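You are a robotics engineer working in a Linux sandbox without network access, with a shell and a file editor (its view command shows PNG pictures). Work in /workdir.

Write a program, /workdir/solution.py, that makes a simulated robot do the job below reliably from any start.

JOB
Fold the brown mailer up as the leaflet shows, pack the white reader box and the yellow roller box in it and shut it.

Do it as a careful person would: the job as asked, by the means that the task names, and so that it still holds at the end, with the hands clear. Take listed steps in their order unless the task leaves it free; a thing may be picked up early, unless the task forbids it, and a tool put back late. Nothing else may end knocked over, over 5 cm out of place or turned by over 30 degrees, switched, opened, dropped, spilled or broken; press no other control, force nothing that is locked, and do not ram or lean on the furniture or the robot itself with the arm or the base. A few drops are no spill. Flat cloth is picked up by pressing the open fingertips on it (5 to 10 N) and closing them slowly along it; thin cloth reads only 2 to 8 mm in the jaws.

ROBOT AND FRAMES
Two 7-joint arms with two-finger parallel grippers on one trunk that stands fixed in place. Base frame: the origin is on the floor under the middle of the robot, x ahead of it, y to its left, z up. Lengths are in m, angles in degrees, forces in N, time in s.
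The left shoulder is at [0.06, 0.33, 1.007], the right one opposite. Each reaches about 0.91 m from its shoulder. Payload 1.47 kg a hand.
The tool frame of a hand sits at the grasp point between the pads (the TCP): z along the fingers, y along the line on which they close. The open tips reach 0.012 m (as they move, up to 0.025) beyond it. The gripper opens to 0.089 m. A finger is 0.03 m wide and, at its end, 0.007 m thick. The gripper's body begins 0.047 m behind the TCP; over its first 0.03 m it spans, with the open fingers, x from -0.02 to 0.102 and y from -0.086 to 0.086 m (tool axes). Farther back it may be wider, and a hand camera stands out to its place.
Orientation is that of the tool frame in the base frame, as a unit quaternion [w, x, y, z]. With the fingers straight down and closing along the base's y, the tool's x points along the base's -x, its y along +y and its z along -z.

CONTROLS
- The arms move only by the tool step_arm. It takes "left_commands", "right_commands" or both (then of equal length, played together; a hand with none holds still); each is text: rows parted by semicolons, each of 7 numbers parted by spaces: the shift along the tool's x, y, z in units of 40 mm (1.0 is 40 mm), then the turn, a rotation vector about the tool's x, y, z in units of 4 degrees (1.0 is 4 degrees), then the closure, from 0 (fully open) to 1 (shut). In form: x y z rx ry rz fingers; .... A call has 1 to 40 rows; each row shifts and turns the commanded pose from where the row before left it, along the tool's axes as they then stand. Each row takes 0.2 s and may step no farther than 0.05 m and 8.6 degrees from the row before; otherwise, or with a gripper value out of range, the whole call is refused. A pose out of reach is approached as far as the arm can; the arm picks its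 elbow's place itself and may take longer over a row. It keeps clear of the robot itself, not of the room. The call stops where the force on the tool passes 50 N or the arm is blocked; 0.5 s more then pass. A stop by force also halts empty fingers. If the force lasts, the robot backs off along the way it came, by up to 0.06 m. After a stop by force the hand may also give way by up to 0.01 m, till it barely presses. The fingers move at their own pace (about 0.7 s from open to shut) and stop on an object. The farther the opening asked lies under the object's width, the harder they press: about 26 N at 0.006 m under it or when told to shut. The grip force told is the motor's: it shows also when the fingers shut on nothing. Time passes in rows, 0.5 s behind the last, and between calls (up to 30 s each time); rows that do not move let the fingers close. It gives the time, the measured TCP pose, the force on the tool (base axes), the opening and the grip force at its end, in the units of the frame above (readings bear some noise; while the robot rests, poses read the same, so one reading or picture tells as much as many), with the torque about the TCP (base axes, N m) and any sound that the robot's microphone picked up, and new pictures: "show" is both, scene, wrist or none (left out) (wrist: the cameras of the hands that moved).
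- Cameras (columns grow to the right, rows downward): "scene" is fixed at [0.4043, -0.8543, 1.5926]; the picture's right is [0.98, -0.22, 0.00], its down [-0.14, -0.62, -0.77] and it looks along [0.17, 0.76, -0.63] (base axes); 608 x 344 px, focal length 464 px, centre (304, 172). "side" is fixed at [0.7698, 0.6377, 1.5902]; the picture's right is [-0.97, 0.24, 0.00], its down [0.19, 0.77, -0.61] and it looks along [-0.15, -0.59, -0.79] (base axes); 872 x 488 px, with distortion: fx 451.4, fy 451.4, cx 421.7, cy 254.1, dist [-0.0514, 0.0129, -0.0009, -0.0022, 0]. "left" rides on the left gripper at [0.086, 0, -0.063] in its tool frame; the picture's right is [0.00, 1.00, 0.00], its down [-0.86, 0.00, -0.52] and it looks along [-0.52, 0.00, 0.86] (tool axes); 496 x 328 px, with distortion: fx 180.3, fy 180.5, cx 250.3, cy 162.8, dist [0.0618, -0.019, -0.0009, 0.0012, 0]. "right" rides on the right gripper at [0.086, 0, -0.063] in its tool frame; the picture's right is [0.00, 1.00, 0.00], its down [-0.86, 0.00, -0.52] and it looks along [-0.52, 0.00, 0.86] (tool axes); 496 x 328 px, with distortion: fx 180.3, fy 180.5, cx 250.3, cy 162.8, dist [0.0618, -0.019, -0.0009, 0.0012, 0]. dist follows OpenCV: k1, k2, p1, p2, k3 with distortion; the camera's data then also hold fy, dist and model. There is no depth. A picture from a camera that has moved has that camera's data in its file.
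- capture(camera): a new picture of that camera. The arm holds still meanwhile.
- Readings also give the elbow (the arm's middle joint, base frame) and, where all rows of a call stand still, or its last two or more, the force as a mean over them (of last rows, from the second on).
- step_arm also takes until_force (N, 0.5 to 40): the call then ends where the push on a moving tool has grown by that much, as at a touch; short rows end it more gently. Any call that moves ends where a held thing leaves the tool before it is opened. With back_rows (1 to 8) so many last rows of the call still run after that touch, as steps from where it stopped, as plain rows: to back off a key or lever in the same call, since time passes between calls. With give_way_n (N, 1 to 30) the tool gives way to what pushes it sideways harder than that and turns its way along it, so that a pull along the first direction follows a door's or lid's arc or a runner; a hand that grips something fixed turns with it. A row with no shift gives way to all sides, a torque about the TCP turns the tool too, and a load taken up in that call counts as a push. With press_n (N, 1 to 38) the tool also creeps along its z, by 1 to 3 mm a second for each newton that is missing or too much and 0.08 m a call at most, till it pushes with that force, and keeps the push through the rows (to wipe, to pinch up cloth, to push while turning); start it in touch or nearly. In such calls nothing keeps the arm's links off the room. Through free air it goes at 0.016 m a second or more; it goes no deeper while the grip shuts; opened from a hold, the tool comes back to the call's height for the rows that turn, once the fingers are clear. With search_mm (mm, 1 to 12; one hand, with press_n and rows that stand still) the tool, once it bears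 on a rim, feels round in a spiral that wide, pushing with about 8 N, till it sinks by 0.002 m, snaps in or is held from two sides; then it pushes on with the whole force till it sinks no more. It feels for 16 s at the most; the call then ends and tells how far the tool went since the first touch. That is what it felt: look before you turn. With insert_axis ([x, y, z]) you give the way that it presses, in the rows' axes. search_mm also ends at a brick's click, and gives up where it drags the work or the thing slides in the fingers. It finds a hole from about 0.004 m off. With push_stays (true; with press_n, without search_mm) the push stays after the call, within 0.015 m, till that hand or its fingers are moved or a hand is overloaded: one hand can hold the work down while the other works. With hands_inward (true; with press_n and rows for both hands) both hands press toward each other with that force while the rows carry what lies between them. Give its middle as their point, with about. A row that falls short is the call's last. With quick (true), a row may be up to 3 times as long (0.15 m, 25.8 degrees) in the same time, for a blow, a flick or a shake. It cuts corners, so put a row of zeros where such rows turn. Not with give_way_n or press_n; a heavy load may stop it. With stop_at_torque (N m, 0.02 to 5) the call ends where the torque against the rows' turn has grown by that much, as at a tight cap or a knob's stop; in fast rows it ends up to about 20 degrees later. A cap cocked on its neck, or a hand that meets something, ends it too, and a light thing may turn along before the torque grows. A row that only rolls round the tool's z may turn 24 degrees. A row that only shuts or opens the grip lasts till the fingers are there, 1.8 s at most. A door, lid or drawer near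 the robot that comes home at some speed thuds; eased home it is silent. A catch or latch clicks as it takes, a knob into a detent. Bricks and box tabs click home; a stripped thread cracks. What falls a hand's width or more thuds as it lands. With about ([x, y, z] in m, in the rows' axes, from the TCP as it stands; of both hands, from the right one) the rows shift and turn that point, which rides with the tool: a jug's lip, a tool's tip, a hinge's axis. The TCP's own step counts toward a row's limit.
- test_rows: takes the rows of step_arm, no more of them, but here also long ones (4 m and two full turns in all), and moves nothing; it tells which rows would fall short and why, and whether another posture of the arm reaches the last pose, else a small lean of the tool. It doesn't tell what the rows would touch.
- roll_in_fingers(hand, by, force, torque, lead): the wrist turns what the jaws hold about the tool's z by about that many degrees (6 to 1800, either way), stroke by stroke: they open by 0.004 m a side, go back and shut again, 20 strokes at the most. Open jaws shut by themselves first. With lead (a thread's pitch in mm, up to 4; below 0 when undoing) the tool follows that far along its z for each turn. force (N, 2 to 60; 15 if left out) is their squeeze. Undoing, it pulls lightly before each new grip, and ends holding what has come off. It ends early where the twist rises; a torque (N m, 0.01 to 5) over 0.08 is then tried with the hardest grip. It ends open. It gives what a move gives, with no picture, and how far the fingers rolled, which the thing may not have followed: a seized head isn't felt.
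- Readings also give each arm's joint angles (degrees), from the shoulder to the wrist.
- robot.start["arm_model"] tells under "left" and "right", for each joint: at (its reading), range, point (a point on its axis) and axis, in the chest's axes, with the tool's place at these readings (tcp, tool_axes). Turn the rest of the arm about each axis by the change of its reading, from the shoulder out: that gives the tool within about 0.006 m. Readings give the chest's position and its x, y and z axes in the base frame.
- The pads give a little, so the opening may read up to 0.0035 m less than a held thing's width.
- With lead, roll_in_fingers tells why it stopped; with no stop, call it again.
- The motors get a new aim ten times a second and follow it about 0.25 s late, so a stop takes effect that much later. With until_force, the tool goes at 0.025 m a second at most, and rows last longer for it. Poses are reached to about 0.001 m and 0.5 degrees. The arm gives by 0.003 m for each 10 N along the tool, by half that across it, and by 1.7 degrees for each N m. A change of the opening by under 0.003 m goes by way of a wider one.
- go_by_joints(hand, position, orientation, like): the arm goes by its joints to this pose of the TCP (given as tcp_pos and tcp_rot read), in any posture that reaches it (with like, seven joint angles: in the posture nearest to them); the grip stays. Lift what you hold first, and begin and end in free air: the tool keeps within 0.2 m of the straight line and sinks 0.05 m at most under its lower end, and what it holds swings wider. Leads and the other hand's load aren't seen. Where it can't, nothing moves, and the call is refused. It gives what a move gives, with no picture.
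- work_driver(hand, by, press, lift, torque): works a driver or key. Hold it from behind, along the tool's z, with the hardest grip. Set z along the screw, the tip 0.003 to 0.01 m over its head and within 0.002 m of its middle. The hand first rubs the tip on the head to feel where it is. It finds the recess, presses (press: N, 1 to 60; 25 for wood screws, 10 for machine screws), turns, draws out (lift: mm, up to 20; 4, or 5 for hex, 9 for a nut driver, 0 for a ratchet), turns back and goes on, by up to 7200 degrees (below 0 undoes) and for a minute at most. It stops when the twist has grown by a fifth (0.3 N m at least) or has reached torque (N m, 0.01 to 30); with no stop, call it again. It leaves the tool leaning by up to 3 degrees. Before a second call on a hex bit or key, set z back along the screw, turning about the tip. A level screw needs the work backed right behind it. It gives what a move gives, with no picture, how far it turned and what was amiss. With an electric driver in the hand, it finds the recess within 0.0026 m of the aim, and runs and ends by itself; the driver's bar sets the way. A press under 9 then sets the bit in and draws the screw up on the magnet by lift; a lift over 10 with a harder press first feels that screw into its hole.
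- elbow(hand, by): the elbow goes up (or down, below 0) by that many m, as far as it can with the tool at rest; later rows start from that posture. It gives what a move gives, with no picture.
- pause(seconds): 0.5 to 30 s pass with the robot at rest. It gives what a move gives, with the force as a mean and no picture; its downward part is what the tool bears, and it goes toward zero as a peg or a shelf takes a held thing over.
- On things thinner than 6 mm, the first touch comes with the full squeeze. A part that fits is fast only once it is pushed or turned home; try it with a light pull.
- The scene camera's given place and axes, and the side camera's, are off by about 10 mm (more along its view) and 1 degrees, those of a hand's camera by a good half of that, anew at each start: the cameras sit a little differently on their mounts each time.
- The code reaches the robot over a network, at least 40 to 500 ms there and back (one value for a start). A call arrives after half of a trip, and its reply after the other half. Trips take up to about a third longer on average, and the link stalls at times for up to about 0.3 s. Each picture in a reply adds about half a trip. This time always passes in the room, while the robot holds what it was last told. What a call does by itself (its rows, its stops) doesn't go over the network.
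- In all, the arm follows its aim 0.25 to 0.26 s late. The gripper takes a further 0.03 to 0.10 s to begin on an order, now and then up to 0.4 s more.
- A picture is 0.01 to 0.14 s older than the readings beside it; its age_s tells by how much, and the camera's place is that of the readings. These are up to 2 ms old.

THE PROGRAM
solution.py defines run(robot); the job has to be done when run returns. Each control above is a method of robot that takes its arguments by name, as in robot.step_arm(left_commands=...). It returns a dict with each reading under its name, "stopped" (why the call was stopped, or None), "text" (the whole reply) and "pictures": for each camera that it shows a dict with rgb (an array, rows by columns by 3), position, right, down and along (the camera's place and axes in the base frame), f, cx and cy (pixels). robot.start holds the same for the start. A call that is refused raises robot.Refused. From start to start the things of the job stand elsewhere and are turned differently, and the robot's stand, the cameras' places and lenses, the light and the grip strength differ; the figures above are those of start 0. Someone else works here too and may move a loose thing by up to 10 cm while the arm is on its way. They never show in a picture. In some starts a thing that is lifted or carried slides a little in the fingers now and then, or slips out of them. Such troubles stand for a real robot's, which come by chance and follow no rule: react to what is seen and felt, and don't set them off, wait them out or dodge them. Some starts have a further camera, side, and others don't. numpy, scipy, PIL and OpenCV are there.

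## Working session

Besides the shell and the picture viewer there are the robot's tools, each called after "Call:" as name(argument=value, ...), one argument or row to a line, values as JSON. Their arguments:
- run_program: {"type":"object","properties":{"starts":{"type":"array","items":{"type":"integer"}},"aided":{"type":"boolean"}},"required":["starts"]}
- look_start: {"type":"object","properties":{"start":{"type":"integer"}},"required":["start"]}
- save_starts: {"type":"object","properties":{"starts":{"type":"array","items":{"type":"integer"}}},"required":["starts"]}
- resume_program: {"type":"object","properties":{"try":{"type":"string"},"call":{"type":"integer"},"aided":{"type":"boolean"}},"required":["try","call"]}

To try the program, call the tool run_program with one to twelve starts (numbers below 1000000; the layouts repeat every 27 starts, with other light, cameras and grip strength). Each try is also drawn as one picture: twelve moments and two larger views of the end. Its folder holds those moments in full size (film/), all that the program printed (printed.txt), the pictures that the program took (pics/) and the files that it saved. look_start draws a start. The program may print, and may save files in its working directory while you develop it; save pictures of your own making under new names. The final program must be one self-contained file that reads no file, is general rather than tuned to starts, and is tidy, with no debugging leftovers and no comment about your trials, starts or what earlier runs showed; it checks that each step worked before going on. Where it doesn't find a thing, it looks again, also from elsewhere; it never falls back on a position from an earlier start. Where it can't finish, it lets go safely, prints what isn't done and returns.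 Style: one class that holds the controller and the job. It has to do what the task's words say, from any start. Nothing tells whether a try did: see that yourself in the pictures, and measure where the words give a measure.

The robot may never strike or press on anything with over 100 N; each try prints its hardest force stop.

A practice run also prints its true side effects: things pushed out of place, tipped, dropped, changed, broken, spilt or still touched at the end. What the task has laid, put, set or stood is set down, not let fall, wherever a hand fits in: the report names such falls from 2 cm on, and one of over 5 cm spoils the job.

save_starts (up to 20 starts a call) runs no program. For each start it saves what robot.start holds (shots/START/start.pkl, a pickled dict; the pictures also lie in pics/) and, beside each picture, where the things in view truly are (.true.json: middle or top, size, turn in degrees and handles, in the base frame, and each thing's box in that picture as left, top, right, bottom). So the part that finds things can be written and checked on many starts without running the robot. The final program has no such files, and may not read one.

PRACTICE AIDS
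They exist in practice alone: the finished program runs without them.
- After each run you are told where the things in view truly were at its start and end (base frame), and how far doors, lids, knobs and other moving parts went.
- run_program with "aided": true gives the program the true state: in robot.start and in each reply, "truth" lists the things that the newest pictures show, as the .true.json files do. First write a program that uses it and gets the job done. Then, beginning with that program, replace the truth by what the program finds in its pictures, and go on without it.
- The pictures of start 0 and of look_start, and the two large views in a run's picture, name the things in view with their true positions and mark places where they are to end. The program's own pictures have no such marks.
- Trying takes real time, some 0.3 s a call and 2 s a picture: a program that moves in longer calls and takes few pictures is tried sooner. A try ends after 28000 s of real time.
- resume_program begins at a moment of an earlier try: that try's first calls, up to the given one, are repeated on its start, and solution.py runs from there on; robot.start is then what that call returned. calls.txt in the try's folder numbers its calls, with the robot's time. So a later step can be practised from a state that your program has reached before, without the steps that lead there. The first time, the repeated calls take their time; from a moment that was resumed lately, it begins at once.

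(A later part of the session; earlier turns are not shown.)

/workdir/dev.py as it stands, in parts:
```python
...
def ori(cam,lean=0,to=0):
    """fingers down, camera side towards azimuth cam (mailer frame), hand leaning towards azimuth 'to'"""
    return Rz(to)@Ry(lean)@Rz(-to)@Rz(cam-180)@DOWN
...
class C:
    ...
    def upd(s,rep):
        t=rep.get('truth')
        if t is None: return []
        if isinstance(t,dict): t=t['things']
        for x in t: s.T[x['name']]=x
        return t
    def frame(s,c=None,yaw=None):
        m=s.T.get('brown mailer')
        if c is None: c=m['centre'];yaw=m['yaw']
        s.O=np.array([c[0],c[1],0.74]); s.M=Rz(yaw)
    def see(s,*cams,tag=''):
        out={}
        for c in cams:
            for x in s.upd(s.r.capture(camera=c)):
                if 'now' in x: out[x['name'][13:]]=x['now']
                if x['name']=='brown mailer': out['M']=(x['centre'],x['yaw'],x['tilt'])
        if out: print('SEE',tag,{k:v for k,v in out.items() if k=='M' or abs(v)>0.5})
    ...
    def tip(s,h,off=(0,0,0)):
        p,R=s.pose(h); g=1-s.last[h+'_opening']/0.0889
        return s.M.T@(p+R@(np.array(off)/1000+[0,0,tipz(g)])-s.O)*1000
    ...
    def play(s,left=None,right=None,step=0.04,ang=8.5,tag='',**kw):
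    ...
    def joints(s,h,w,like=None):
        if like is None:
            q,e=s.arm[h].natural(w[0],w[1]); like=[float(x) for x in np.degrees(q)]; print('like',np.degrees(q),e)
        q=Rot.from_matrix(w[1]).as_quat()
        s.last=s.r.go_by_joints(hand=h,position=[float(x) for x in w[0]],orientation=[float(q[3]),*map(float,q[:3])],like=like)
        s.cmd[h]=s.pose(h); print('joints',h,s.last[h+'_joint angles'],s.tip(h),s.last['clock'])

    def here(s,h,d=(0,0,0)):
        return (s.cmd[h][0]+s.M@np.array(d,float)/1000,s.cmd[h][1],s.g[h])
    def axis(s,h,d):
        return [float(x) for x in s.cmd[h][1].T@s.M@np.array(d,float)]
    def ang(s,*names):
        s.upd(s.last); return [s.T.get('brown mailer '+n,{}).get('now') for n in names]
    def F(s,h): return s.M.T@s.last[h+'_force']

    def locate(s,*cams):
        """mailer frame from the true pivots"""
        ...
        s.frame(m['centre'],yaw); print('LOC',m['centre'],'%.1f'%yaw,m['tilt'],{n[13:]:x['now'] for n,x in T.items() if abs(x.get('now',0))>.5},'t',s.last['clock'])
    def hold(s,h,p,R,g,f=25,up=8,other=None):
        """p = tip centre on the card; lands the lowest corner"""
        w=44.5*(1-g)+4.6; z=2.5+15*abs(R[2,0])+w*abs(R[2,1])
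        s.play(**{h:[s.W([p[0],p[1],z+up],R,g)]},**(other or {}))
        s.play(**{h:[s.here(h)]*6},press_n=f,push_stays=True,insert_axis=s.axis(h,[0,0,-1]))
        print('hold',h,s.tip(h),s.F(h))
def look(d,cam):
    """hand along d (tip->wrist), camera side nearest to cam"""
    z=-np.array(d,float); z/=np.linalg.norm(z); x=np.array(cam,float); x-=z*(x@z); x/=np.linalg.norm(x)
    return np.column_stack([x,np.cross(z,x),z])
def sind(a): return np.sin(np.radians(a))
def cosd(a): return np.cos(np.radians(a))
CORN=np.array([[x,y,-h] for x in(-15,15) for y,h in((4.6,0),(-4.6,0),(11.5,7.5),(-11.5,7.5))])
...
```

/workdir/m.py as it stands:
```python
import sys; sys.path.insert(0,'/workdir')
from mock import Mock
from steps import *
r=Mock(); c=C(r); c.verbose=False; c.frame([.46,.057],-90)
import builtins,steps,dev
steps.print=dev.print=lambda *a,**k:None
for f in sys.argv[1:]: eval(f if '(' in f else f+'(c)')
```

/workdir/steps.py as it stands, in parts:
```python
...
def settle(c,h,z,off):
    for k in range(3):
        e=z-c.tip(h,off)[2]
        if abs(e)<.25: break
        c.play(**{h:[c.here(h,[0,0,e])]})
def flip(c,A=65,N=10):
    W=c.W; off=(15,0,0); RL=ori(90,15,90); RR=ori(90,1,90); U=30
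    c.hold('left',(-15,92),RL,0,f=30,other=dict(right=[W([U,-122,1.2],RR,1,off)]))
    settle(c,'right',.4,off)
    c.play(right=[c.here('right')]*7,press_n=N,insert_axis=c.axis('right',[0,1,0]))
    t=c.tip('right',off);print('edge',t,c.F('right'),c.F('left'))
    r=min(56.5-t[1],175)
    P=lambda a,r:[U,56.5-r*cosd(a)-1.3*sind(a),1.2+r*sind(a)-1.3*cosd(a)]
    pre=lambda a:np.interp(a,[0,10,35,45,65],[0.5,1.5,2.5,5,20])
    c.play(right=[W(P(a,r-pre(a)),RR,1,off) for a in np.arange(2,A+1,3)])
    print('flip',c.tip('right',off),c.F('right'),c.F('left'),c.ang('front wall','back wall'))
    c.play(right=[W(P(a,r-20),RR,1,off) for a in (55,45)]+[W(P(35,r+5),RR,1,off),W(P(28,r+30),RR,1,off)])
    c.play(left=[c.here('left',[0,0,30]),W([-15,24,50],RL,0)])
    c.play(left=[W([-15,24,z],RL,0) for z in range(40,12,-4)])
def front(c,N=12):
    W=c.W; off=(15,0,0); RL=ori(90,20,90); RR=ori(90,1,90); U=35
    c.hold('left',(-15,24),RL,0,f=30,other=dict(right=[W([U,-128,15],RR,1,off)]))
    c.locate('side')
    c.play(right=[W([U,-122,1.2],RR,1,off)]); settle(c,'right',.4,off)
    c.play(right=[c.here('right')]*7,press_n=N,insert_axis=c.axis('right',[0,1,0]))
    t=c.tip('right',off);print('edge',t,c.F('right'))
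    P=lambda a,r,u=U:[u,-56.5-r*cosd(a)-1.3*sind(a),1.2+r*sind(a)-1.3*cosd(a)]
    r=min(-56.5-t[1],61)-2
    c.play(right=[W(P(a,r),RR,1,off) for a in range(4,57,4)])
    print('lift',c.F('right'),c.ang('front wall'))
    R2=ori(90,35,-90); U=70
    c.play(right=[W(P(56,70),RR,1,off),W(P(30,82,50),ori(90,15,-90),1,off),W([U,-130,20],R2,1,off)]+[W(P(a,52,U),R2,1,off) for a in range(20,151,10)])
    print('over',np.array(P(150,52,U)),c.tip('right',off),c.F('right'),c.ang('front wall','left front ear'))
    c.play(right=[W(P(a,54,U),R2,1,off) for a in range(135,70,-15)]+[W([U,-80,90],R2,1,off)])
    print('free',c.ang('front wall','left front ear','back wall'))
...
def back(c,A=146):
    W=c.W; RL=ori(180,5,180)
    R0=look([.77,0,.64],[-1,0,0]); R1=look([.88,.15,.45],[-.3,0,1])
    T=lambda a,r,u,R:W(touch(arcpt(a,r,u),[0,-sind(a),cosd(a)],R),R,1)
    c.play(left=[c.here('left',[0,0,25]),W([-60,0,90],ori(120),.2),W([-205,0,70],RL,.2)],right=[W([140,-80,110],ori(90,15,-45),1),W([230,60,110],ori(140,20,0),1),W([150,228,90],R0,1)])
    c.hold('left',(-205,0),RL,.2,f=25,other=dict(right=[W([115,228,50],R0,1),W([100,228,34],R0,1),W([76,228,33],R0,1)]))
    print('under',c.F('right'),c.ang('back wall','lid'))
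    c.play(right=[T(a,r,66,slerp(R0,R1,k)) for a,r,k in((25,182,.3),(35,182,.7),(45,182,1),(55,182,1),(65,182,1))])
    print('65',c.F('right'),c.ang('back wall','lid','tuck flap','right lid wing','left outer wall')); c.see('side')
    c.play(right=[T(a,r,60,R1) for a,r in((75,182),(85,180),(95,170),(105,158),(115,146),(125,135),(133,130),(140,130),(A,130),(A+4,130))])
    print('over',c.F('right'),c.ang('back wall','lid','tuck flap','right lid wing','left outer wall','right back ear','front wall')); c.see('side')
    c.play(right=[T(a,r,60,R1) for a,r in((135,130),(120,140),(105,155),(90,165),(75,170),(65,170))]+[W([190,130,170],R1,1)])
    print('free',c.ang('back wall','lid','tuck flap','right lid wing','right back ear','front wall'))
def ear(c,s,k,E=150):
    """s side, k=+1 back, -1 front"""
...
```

```bash
cd /workdir && cat runs/019_start25/calls.txt | tr '\n' ';'; python3 - <<'E'
s=open('/workdir/dev.py').read()
s=s.replace("    def hold(s,h,p,R,g,f=25,up=8,other=None):","    def hold(s,h,p,R,g,f=25,up=8,other=None,want=(0,0)):")
s=s.replace("        print('hold',h,s.tip(h),s.F(h))","""        print('hold',h,s.tip(h),s.F(h))
        for k in range(3):
            e=s.F(h)[:2]-want
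            if np.linalg.norm(e)<3: break
            d=[*(e*.25),0]
            s.play(**{h:[s.here(h,d)]*3},press_n=f,push_stays=True,insert_axis=s.axis(h,[0,0,-1]))
            print(' trim',np.array(d),s.tip(h),s.F(h))""")
open('/workdir/dev.py','w').write(s)
E
cat > solution.py <<'E'
import sys; sys.path.insert(0,'/workdir')
from steps import *
def run(robot):
    c=C(robot); c.verbose=False; c.frame([.461,.056],-90.3); c.g['left']=0
    W=c.W; off=(15,0,0); RL=ori(90,20,90); RR=ori(90,1,90); U=35
    c.hold('left',(-15,24),RL,0,f=30,other=dict(right=[W([U,-128,15],RR,1,off)]),want=(0,5))
    c.locate('side')
    c.play(right=[W([U,-122,1.2],RR,1,off)]); settle(c,'right',.4,off)
    c.play(right=[c.here('right')]*7,press_n=12,insert_axis=c.axis('right',[0,1,0]))
    t=c.tip('right',off);print('edge',t,c.F('right'),c.F('left'))
    P=lambda a,r,u=U:[u,-56.5-r*cosd(a)-1.3*sind(a),1.2+r*sind(a)-1.3*cosd(a)]
    r=min(-56.5-t[1],61)-2
    for a in (2,4,6,9,12,16,20,28,36,44,52):
        c.play(right=[W(P(a,r),RR,1,off)]*2)
        print('lift',a,np.array(P(a,r)),c.tip('right',off),c.F('right'),c.tip('left'),c.F('left'),c.ang('front wall'))
    c.locate('side')
E
```

```text
1 0.2 s capture;2 4.7 s go_by_joints;3 9.5 s go_by_joints;4 10.9 s step_arm;5 12.9 s step_arm;6 14.0 s step_arm;7 15.1 s step_arm;8 16.1 s step_arm;9 18.4 s step_arm;10 23.7 s step_arm;11 26.1 s step_arm;12 27.5 s step_arm;13 29.7 s step_arm;14 31.9 s step_arm;15 34.0 s step_arm;16 34.3 s capture;17 35.5 s step_arm;18 36.6 s step_arm;19 37.6 s step_arm;20 38.6 s step_arm;21 40.9 s step_arm;22 44.6 s step_arm;23 49.4 s step_arm;24 52.2 s step_arm;25 52.5 s capture;26 58.0 s step_arm;27 59.8 s step_arm;28 61.8 s step_arm;29 64.4 s step_arm;30 64.7 s capture;31 67.7 s step_arm;32 68.1 s capture;33 72.2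 s step_arm;34 72.6 s capture;
```

Call:
resume_program(
  try="019_start25",
  call=13,
  aided=true,
)

```text
start 25: the program ran to its end; ended at 60 s after 23 calls; force stops 0; side effects: spares is still touched; spares front is still touched; picture: runs/020_start25/film.png
truly, at the start (base frame, m): brown mailer middle [0.459, 0.057, 0.741], turned -91.0 degrees; white reader box middle [0.629, -0.264, 0.749], turned 149.0 degrees; brown mailer inside top [0.463, 0.057, 0.743], turned -91.0 degrees; yellow roller box middle [0.692, 0.27, 0.749], turned 108.0 degrees; brown mailer left inner wall middle [0.461, 0.253, 0.741], turned to 0.0 degrees (shut 90.0, open 0.0); brown mailer left wall top middle [0.461, 0.22, 0.741], turned to 0.0 degrees (shut 90.0, open 0.0); brown mailer left outer wall middle [0.461, 0.186, 0.741], turned to -0.0 degrees (shut 90.0, open 0.0); brown mailer left front ear middle [0.375, 0.178, 0.741], turned to -0.0 degrees (shut 90.0, open 0.0); red keypad box middle [0.508, 0.344, 0.749], turned -99.0 degrees; brown mailer left back ear middle [0.546, 0.176, 0.741], turned to 0.0 degrees (shut 90.0, open 0.0); spare printer module middle [0.607, 0.294, 0.756], turned -68.0 degrees; brown mailer front wall middle [0.373, 0.058, 0.741], turned to 0.0 degrees (shut 90.0, open 0.0); brown mailer right inner wall middle [0.458, -0.139, 0.741], turned to 0.0 degrees (shut 90.0, open 0.0); brown mailer right wall top middle [0.458, -0.106, 0.741], turned to 0.0 degrees (shut 90.0, open 0.0); brown mailer left lid wing middle [0.633, 0.165, 0.741], turned to 0.0 degrees (shut 90.0, open 0.0); brown mailer back wall middle [0.547, 0.056, 0.741], turned to -0.0 degrees (shut 90.0, open 0.0)
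truly, at the end (base frame, m): brown mailer middle [0.462, 0.056, 0.741], turned -90.0 degrees; white reader box middle [0.629, -0.264, 0.749], turned 149.0 degrees; brown mailer inside top [0.466, 0.056, 0.743], turned -90.0 degrees; yellow roller box middle [0.692, 0.27, 0.749], turned 108.0 degrees; brown mailer back wall middle [0.546, 0.056, 0.755], turned to 25.3 degrees (shut 90.0, open 0.0); brown mailer front wall middle [0.389, 0.056, 0.766], turned to 55.6 degrees (shut 90.0, open 0.0); brown mailer right front ear middle [0.389, -0.064, 0.766], turned to -0.0 degrees (shut 90.0, open 0.0); brown mailer left back ear middle [0.545, 0.176, 0.754], turned to 0.2 degrees (shut 90.0, open 0.0); brown mailer left outer wall middle [0.462, 0.185, 0.742], turned to 0.4 degrees (shut 90.0, open 0.0); brown mailer lid middle [0.624, 0.056, 0.791], turned to 0.3 degrees (shut 90.0, open 0.0); brown mailer left front ear middle [0.389, 0.175, 0.766], turned to 0.0 degrees (shut 90.0, open 0.0); brown mailer right back ear middle [0.545, -0.064, 0.754], turned to 0.1 degrees (shut 90.0, open 0.0); brown mailer right outer wall middle [0.462, -0.073, 0.742], turned to 0.0 degrees (shut 90.0, open 0.0); brown mailer left wall top middle [0.462, 0.219, 0.742], turned to -0.0 degrees (shut 90.0, open 0.0); brown mailer left lid wing middle [0.624, 0.165, 0.792], turned to 0.5 degrees (shut 90.0, open 0.0); brown mailer right wall top middle [0.463, -0.107, 0.742], turned to -0.0 degrees (shut 90.0, open 0.0)
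truly, parts that move: brown mailer left inner wall turns from 90 (shut) to 0 (open) degrees: 0 at the start, 0 to 0 on the way, -0 at the end; brown mailer left wall top turns from 90 (shut) to 0 (open) degrees: 0 at the start, 0 to 0 on the way, -0 at the end; brown mailer left outer wall turns from 90 (shut) to 0 (open) degrees: -0 at the start, -0 to 0.6 on the way, 0.4 at the end; brown mailer left front ear turns from 90 (shut) to 0 (open) degrees: -0 at the start, -0 to -0 on the way, 0 at the end; brown mailer left back ear turns from 90 (shut) to 0 (open) degrees: 0 at the start, 0 to 0.2 on the way, 0.2 at the end; brown mailer front wall turns from 90 (shut) to 0 (open) degrees: 0 at the start, 0 to 55.6 on the way, 55.6 at the end; brown mailer right inner wall turns from 90 (shut) to 0 (open) degrees: 0 at the start, 0 to 0 on the way, 0 at the end; brown mailer right wall top turns from 90 (shut) to 0 (open) degrees: 0 at the start, 0 to 0 on the way, -0 at the end
hold left [-14.4  24.6   7.5] [ -7.2 -14.   31. ]
 trim [-1.8 -4.8  0. ] [-14.7  24.6   7.3] [-3.  -4.8 27.3]
 trim [-0.7 -2.5  0. ] [-14.7  24.5   7.2] [-1.9 -2.4 30.1]
 trim [-0.5 -1.9  0. ] [-14.8  24.5   7.1] [-1.8  1.1 30.6]
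LOC [0.461, 0.056, 0.741] -90.3 0 {'back wall': 25.3, 'front wall': 1.2, 'left lid wing': 0.6} t 38.3
edge [  35.1 -117.2   -1.1] [  2.3 -11.7   1.3] [-2.1  1.1 29.6]
lift 2 [  35.  -115.2    1.9] [  35.4 -117.     0.2] [ -0.5 -13.   -0.4] [-14.7  24.7   7.1] [-1.2  2.  30.1] [1.2]
lift 4 [  35.  -115.1    4. ] [  35.5 -116.8    2.2] [  0.8 -12.1  -1. ] [-14.7  24.9   7.1] [-1.4  1.6 29.5] [2.9]
lift 6 [  35. -115.    6.] [  35.4 -116.5    4.2] [  1.1 -11.9  -1.6] [-14.7  24.9   7.1] [-2.2  2.3 30.1] [4.9]
lift 9 [  35.  -114.7    9.1] [  35.4 -116.     7.2] [  0.8 -12.9  -1.1] [-14.7  25.    7.1] [-1.   1.7 28.6] [7.7]
lift 12 [  35.  -114.2   12.1] [  35.5 -115.4   10.1] [  1.3 -13.   -1.4] [-14.7  25.1   7.1] [-1.   2.7 28.8] [10.4]
lift 16 [  35.  -113.3   16.1] [  35.8 -114.6   13.7] [  1.  -12.4  -1.2] [-14.7  25.4   7.1] [-1.2  1.8 29.6] [14.1]
lift 20 [  35.  -112.1   20. ] [  35.9 -113.6   16.5] [  1.4 -12.3  -1.4] [-14.7  25.4   7. ] [-1.4  1.1 29.6] [16.4]
lift 28 [  35.  -108.9   27.6] [  36.  -110.2   25.9] [  1.4 -13.1   1.9] [-14.8  25.4   6.9] [-1.3  2.7 29. ] [26.2]
lift 36 [  35.  -104.7   34.6] [  35.8 -105.    34.3] [  3.  -13.4   3.7] [-14.8  25.4   6.9] [-0.9  3.2 27.7] [35.2]
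lift 44 [ 35.  -99.6  41. ] [ 35.6 -98.4  42.7] [  3.6 -12.3   4.8] [-14.9  25.4   6.9] [-1.8  3.3 29. ] [45.7]
lift 52 [ 35.  -93.6  46.6] [ 35.5 -90.5  49. ] [ 3.4 -7.5  3.7] [-14.9  25.5   6.9] [-1.1  3.4 28.7] [55.6]
LOC [0.462, 0.056, 0.741] -89.9 0 {'back wall': 25.3, 'front wall': 55.6} t 58.9
```

```bash
cd /workdir
python3 - <<'E'
s=open('/workdir/dev.py').read()
a=s.index("        s.play(**{h:[s.here(h)]*6},press_n=f"); b=s.index("def look(")
s=s[:a]+"""        out=s.M.T@(s.cmd[h][0]-s.arm[h].P[0]); out=out[:2]/np.linalg.norm(out[:2])
        d=np.r_[-.25*f*out-.5*np.array(want),0]
        s.play(**{h:[s.here(h,d*k) for k in(0,0,0,.3,.6,1,1,1)]},press_n=f,push_stays=True,insert_axis=s.axis(h,[0,0,-1]))
        print('hold',h,s.tip(h),s.F(h))
        for k in range(2):
            e=s.F(h)[:2]-want
            if np.linalg.norm(e)<5: break
            d=[*(e*.45),0]
            s.play(**{h:[s.here(h,d)]*3},press_n=f,push_stays=True,insert_axis=s.axis(h,[0,0,-1]))
            print(' trim',np.array(d),s.tip(h),s.F(h))
"""+s[b:]
s=s.replace("f=25,up=8","f=25,up=4")
s=s.replace("""        s.upd(s.last); return [s.T.get('brown mailer '+n,{}).get('now') for n in names]""","""        T={x['name']:x for x in s.upd(s.last)}; return [T.get('brown mailer '+n,{}).get('now') for n in names]""")
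open('/workdir/dev.py','w').write(s)
s=open('/workdir/steps.py').read()
s=s.replace("other=dict(right=[W([U,-128,15],RR,1,off)]))","other=dict(right=[W([U,-128,15],RR,1,off)]),want=(0,3))").replace("other=dict(right=[W([U,-122,1.2],RR,1,off)]))","other=dict(right=[W([U,-122,1.2],RR,1,off)]),want=(0,3))")
s=s.replace("c.see('side')","c.see('side','scene')")
s=s.replace("r=min(-56.5-t[1],61)-2\n","r=min(-56.5-t[1],61)-2; c.play(right=[c.here('right')]) if 0 else 0\n")
open('/workdir/steps.py','w').write(s)
E
cat > solution.py <<'E'
import sys; sys.path.insert(0,'/workdir')
from steps import *
def run(robot):
    c=C(robot); c.verbose=False; c.frame([.461,.056],-90.3); c.g['left']=0
    front(c); c.locate('side'); back(c); c.locate('side','scene')
    c.joints("right",c.W([220,100,130],ori(0,30,0),1)); ear(c,1,1); ear(c,1,-1); c.locate('side','scene','right')
E
```

```text
(no output)
```

Call:
resume_program(
  try="019_start25",
  call=13,
  aided=true,
)

```text
start 25: the program ran to its end; ended at 96 s after 36 calls; force stops 0; side effects: spares left inner is still touched; picture: runs/021_start25/film.png
truly, at the start (base frame, m): brown mailer middle [0.459, 0.057, 0.741], turned -91.0 degrees; white reader box middle [0.629, -0.264, 0.749], turned 149.0 degrees; brown mailer inside top [0.463, 0.057, 0.743], turned -91.0 degrees; yellow roller box middle [0.692, 0.27, 0.749], turned 108.0 degrees; brown mailer left inner wall middle [0.461, 0.253, 0.741], turned to 0.0 degrees (shut 90.0, open 0.0); brown mailer left wall top middle [0.461, 0.22, 0.741], turned to 0.0 degrees (shut 90.0, open 0.0); brown mailer left outer wall middle [0.461, 0.186, 0.741], turned to -0.0 degrees (shut 90.0, open 0.0); brown mailer left front ear middle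 [0.375, 0.178, 0.741], turned to -0.0 degrees (shut 90.0, open 0.0); red keypad box middle [0.508, 0.344, 0.749], turned -99.0 degrees; brown mailer left back ear middle [0.546, 0.176, 0.741], turned to 0.0 degrees (shut 90.0, open 0.0); spare printer module middle [0.607, 0.294, 0.756], turned -68.0 degrees; brown mailer front wall middle [0.373, 0.058, 0.741], turned to 0.0 degrees (shut 90.0, open 0.0); brown mailer right inner wall middle [0.458, -0.139, 0.741], turned to 0.0 degrees (shut 90.0, open 0.0); brown mailer right wall top middle [0.458, -0.106, 0.741], turned to 0.0 degrees (shut 90.0, open 0.0); brown mailer left lid wing middle [0.633, 0.165, 0.741], turned to 0.0 degrees (shut 90.0, open 0.0); brown mailer back wall middle [0.547, 0.056, 0.741], turned to -0.0 degrees (shut 90.0, open 0.0)
truly, at the end (base frame, m): brown mailer middle [0.477, 0.059, 0.743], turned -86.0 degrees; white reader box middle [0.629, -0.264, 0.749], turned 149.0 degrees; brown mailer inside top [0.481, 0.059, 0.744], turned -86.0 degrees; yellow roller box middle [0.692, 0.27, 0.749], turned 108.0 degrees; brown mailer left inner wall middle [0.464, 0.254, 0.741], turned to 0.9 degrees (shut 90.0, open 0.0); brown mailer left wall top middle [0.466, 0.221, 0.742], turned to 1.0 degrees (shut 90.0, open 0.0); brown mailer left outer wall middle [0.468, 0.188, 0.743], turned to -2.5 degrees (shut 90.0, open 0.0); red keypad box middle [0.508, 0.344, 0.749], turned -99.0 degrees; brown mailer right front ear middle [0.422, -0.065, 0.77], turned to -0.6 degrees (shut 90.0, open 0.0); brown mailer left front ear middle [0.402, 0.173, 0.771], turned to -7.0 degrees (shut 90.0, open 0.0); brown mailer left back ear middle [0.538, 0.183, 0.77], turned to -0.6 degrees (shut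 90.0, open 0.0); brown mailer right wall top middle [0.488, -0.104, 0.742], turned to 0.7 degrees (shut 90.0, open 0.0); brown mailer right inner wall middle [0.491, -0.137, 0.742], turned to -0.0 degrees (shut 90.0, open 0.0); brown mailer right outer wall middle [0.486, -0.07, 0.742], turned to 0.5 degrees (shut 90.0, open 0.0); brown mailer right back ear middle [0.53, -0.037, 0.778], turned to 80.1 degrees (shut 90.0, open 0.0); spare printer module middle [0.607, 0.294, 0.756], turned -68.0 degrees
truly, parts that move: brown mailer left inner wall turns from 90 (shut) to 0 (open) degrees: 0 at the start, -0.4 to 0.9 on the way, 0.9 at the end; brown mailer left wall top turns from 90 (shut) to 0 (open) degrees: 0 at the start, -0.3 to 1.1 on the way, 1 at the end; brown mailer left outer wall turns from 90 (shut) to 0 (open) degrees: -0 at the start, -2.5 to 2.3 on the way, -2.5 at the end; brown mailer left front ear turns from 90 (shut) to 0 (open) degrees: -0 at the start, -18.8 to -0 on the way, -7 at the end; brown mailer left back ear turns from 90 (shut) to 0 (open) degrees: 0 at the start, -6.2 to 0.2 on the way, -0.6 at the end; brown mailer front wall turns from 90 (shut) to 0 (open) degrees: 0 at the start, 0 to 144.2 on the way, 128.7 at the end; brown mailer right inner wall turns from 90 (shut) to 0 (open) degrees: 0 at the start, 0 to 0 on the way, -0 at the end; brown mailer right wall top turns from 90 (shut) to 0 (open) degrees: 0 at the start, 0 to 0.7 on the way, 0.7 at the end
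hold left [-15.3  24.2   7.1] [-0.6 -1.  28.8]
LOC [0.461, 0.056, 0.741] -90.3 0 {'back wall': 25.8, 'front wall': 1.2, 'left lid wing': 0.6} t 34.4
edge [  35.  -117.2   -0.6] [  1.5 -10.4   1.7]
lift [ 1.8 -6.9  3.3] [59.9]
over [ 70.  -12.1  28.3] [69.4 -8.6 36.9] [  4.7 -10.6  13. ] [144.2, -18.8]
free [73.7, -6.7, 25.4]
LOC [0.462, 0.056, 0.741] -90.0 0 {'back wall': 25.4, 'right front ear': -6.7, 'front wall': 73.7, 'left front ear': -6.7, 'left lid wing': 0.6} t 50.0
hold left [-205.1   -1.4    3.3] [ 1.5 -2.7 24.5]
under [ 0.1 -0.6 -0.8] [23.6, -0.1]
65 [ 0.9  0.5 -0.4] [None, 6.3, -0.0, 0.2, 2.1]
SEE  {'M': ([0.461, 0.056, 0.748], -90.0, 3), 'left wall top': 0.6, 'left outer wall': 2.3, 'left front ear': -7.2, 'lid': 6.3}
over [-0.1  2.7  2.7] [None, 20.4, -0.2, 0.2, -0.0, -3.7, 70.9]
SEE  {'M': ([0.461, 0.056, 0.742], -90.0, 0), 'right front ear': -6.7, 'lid': 19.9, 'left back ear': -6.2, 'front wall': 70.9, 'right back ear': -6.1}
free [None, None, -0.2, 0.2, -0.6, None]
LOC [0.461, 0.056, 0.742] -90.0 0 {'left back ear': -0.6, 'left front ear': -7.2, 'right back ear': -0.6} t 70.0
like [  6.7  13.7   0.  116.6  38.6  52.7  72. ] 2.425320777660084e-08
joints right [7.0, 14.0, -0.2, 116.4, 38.9, 52.8, 71.8] [219.1 100.4 129.5] 75.9
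ear90 [ 0.5  0.5 -0.6] [87.5, None, 0.2, None]
earover [ 0.2 -0.2  0.2] [146.3, 65.6, 0.2, None]
SEE  {'M': ([0.461, 0.056, 0.741], -90.0, 0), 'right back ear': 146.3, 'back wall': 65.6, 'right front ear': -6.6, 'left front ear': -7.2, 'left back ear': -0.6}
earfree [80.3, None]
ear90 [ 7.2 -7.6  7.4] [-0.8, 135.8, None, None]
earover [ 2.4 -2.4  2.9] [-4.2, 128.7, None, None]
SEE  {'M': ([0.476, 0.059, 0.742], -86.0, 0), 'left wall top': 0.7, 'right front ear': -4.2, 'left outer wall': -1.1, 'front wall': 128.7, 'left front ear': -7.1, 'right back ear': 80.2, 'right wall top': 0.7, 'left back ear': -0.6}
earfree [-0.6, None]
LOC [0.477, 0.059, 0.743] -86.0 1 {'left inner wall': 0.9, 'left wall top': 1.0, 'left outer wall': -2.5, 'right front ear': -0.6, 'left front ear': -7.0, 'left back ear': -0.6, 'right wall top': 0.7, 'right back ear': 80.1} t 94.0
```

```bash
cd /workdir && ls
```

```text
__pycache__
dev.py
handview.py
kin.py
layouts.py
m.py
mock.py
mont.py
ov.py
pics
runs
shots
solution.py
start0
steps.py
util.py
v
```

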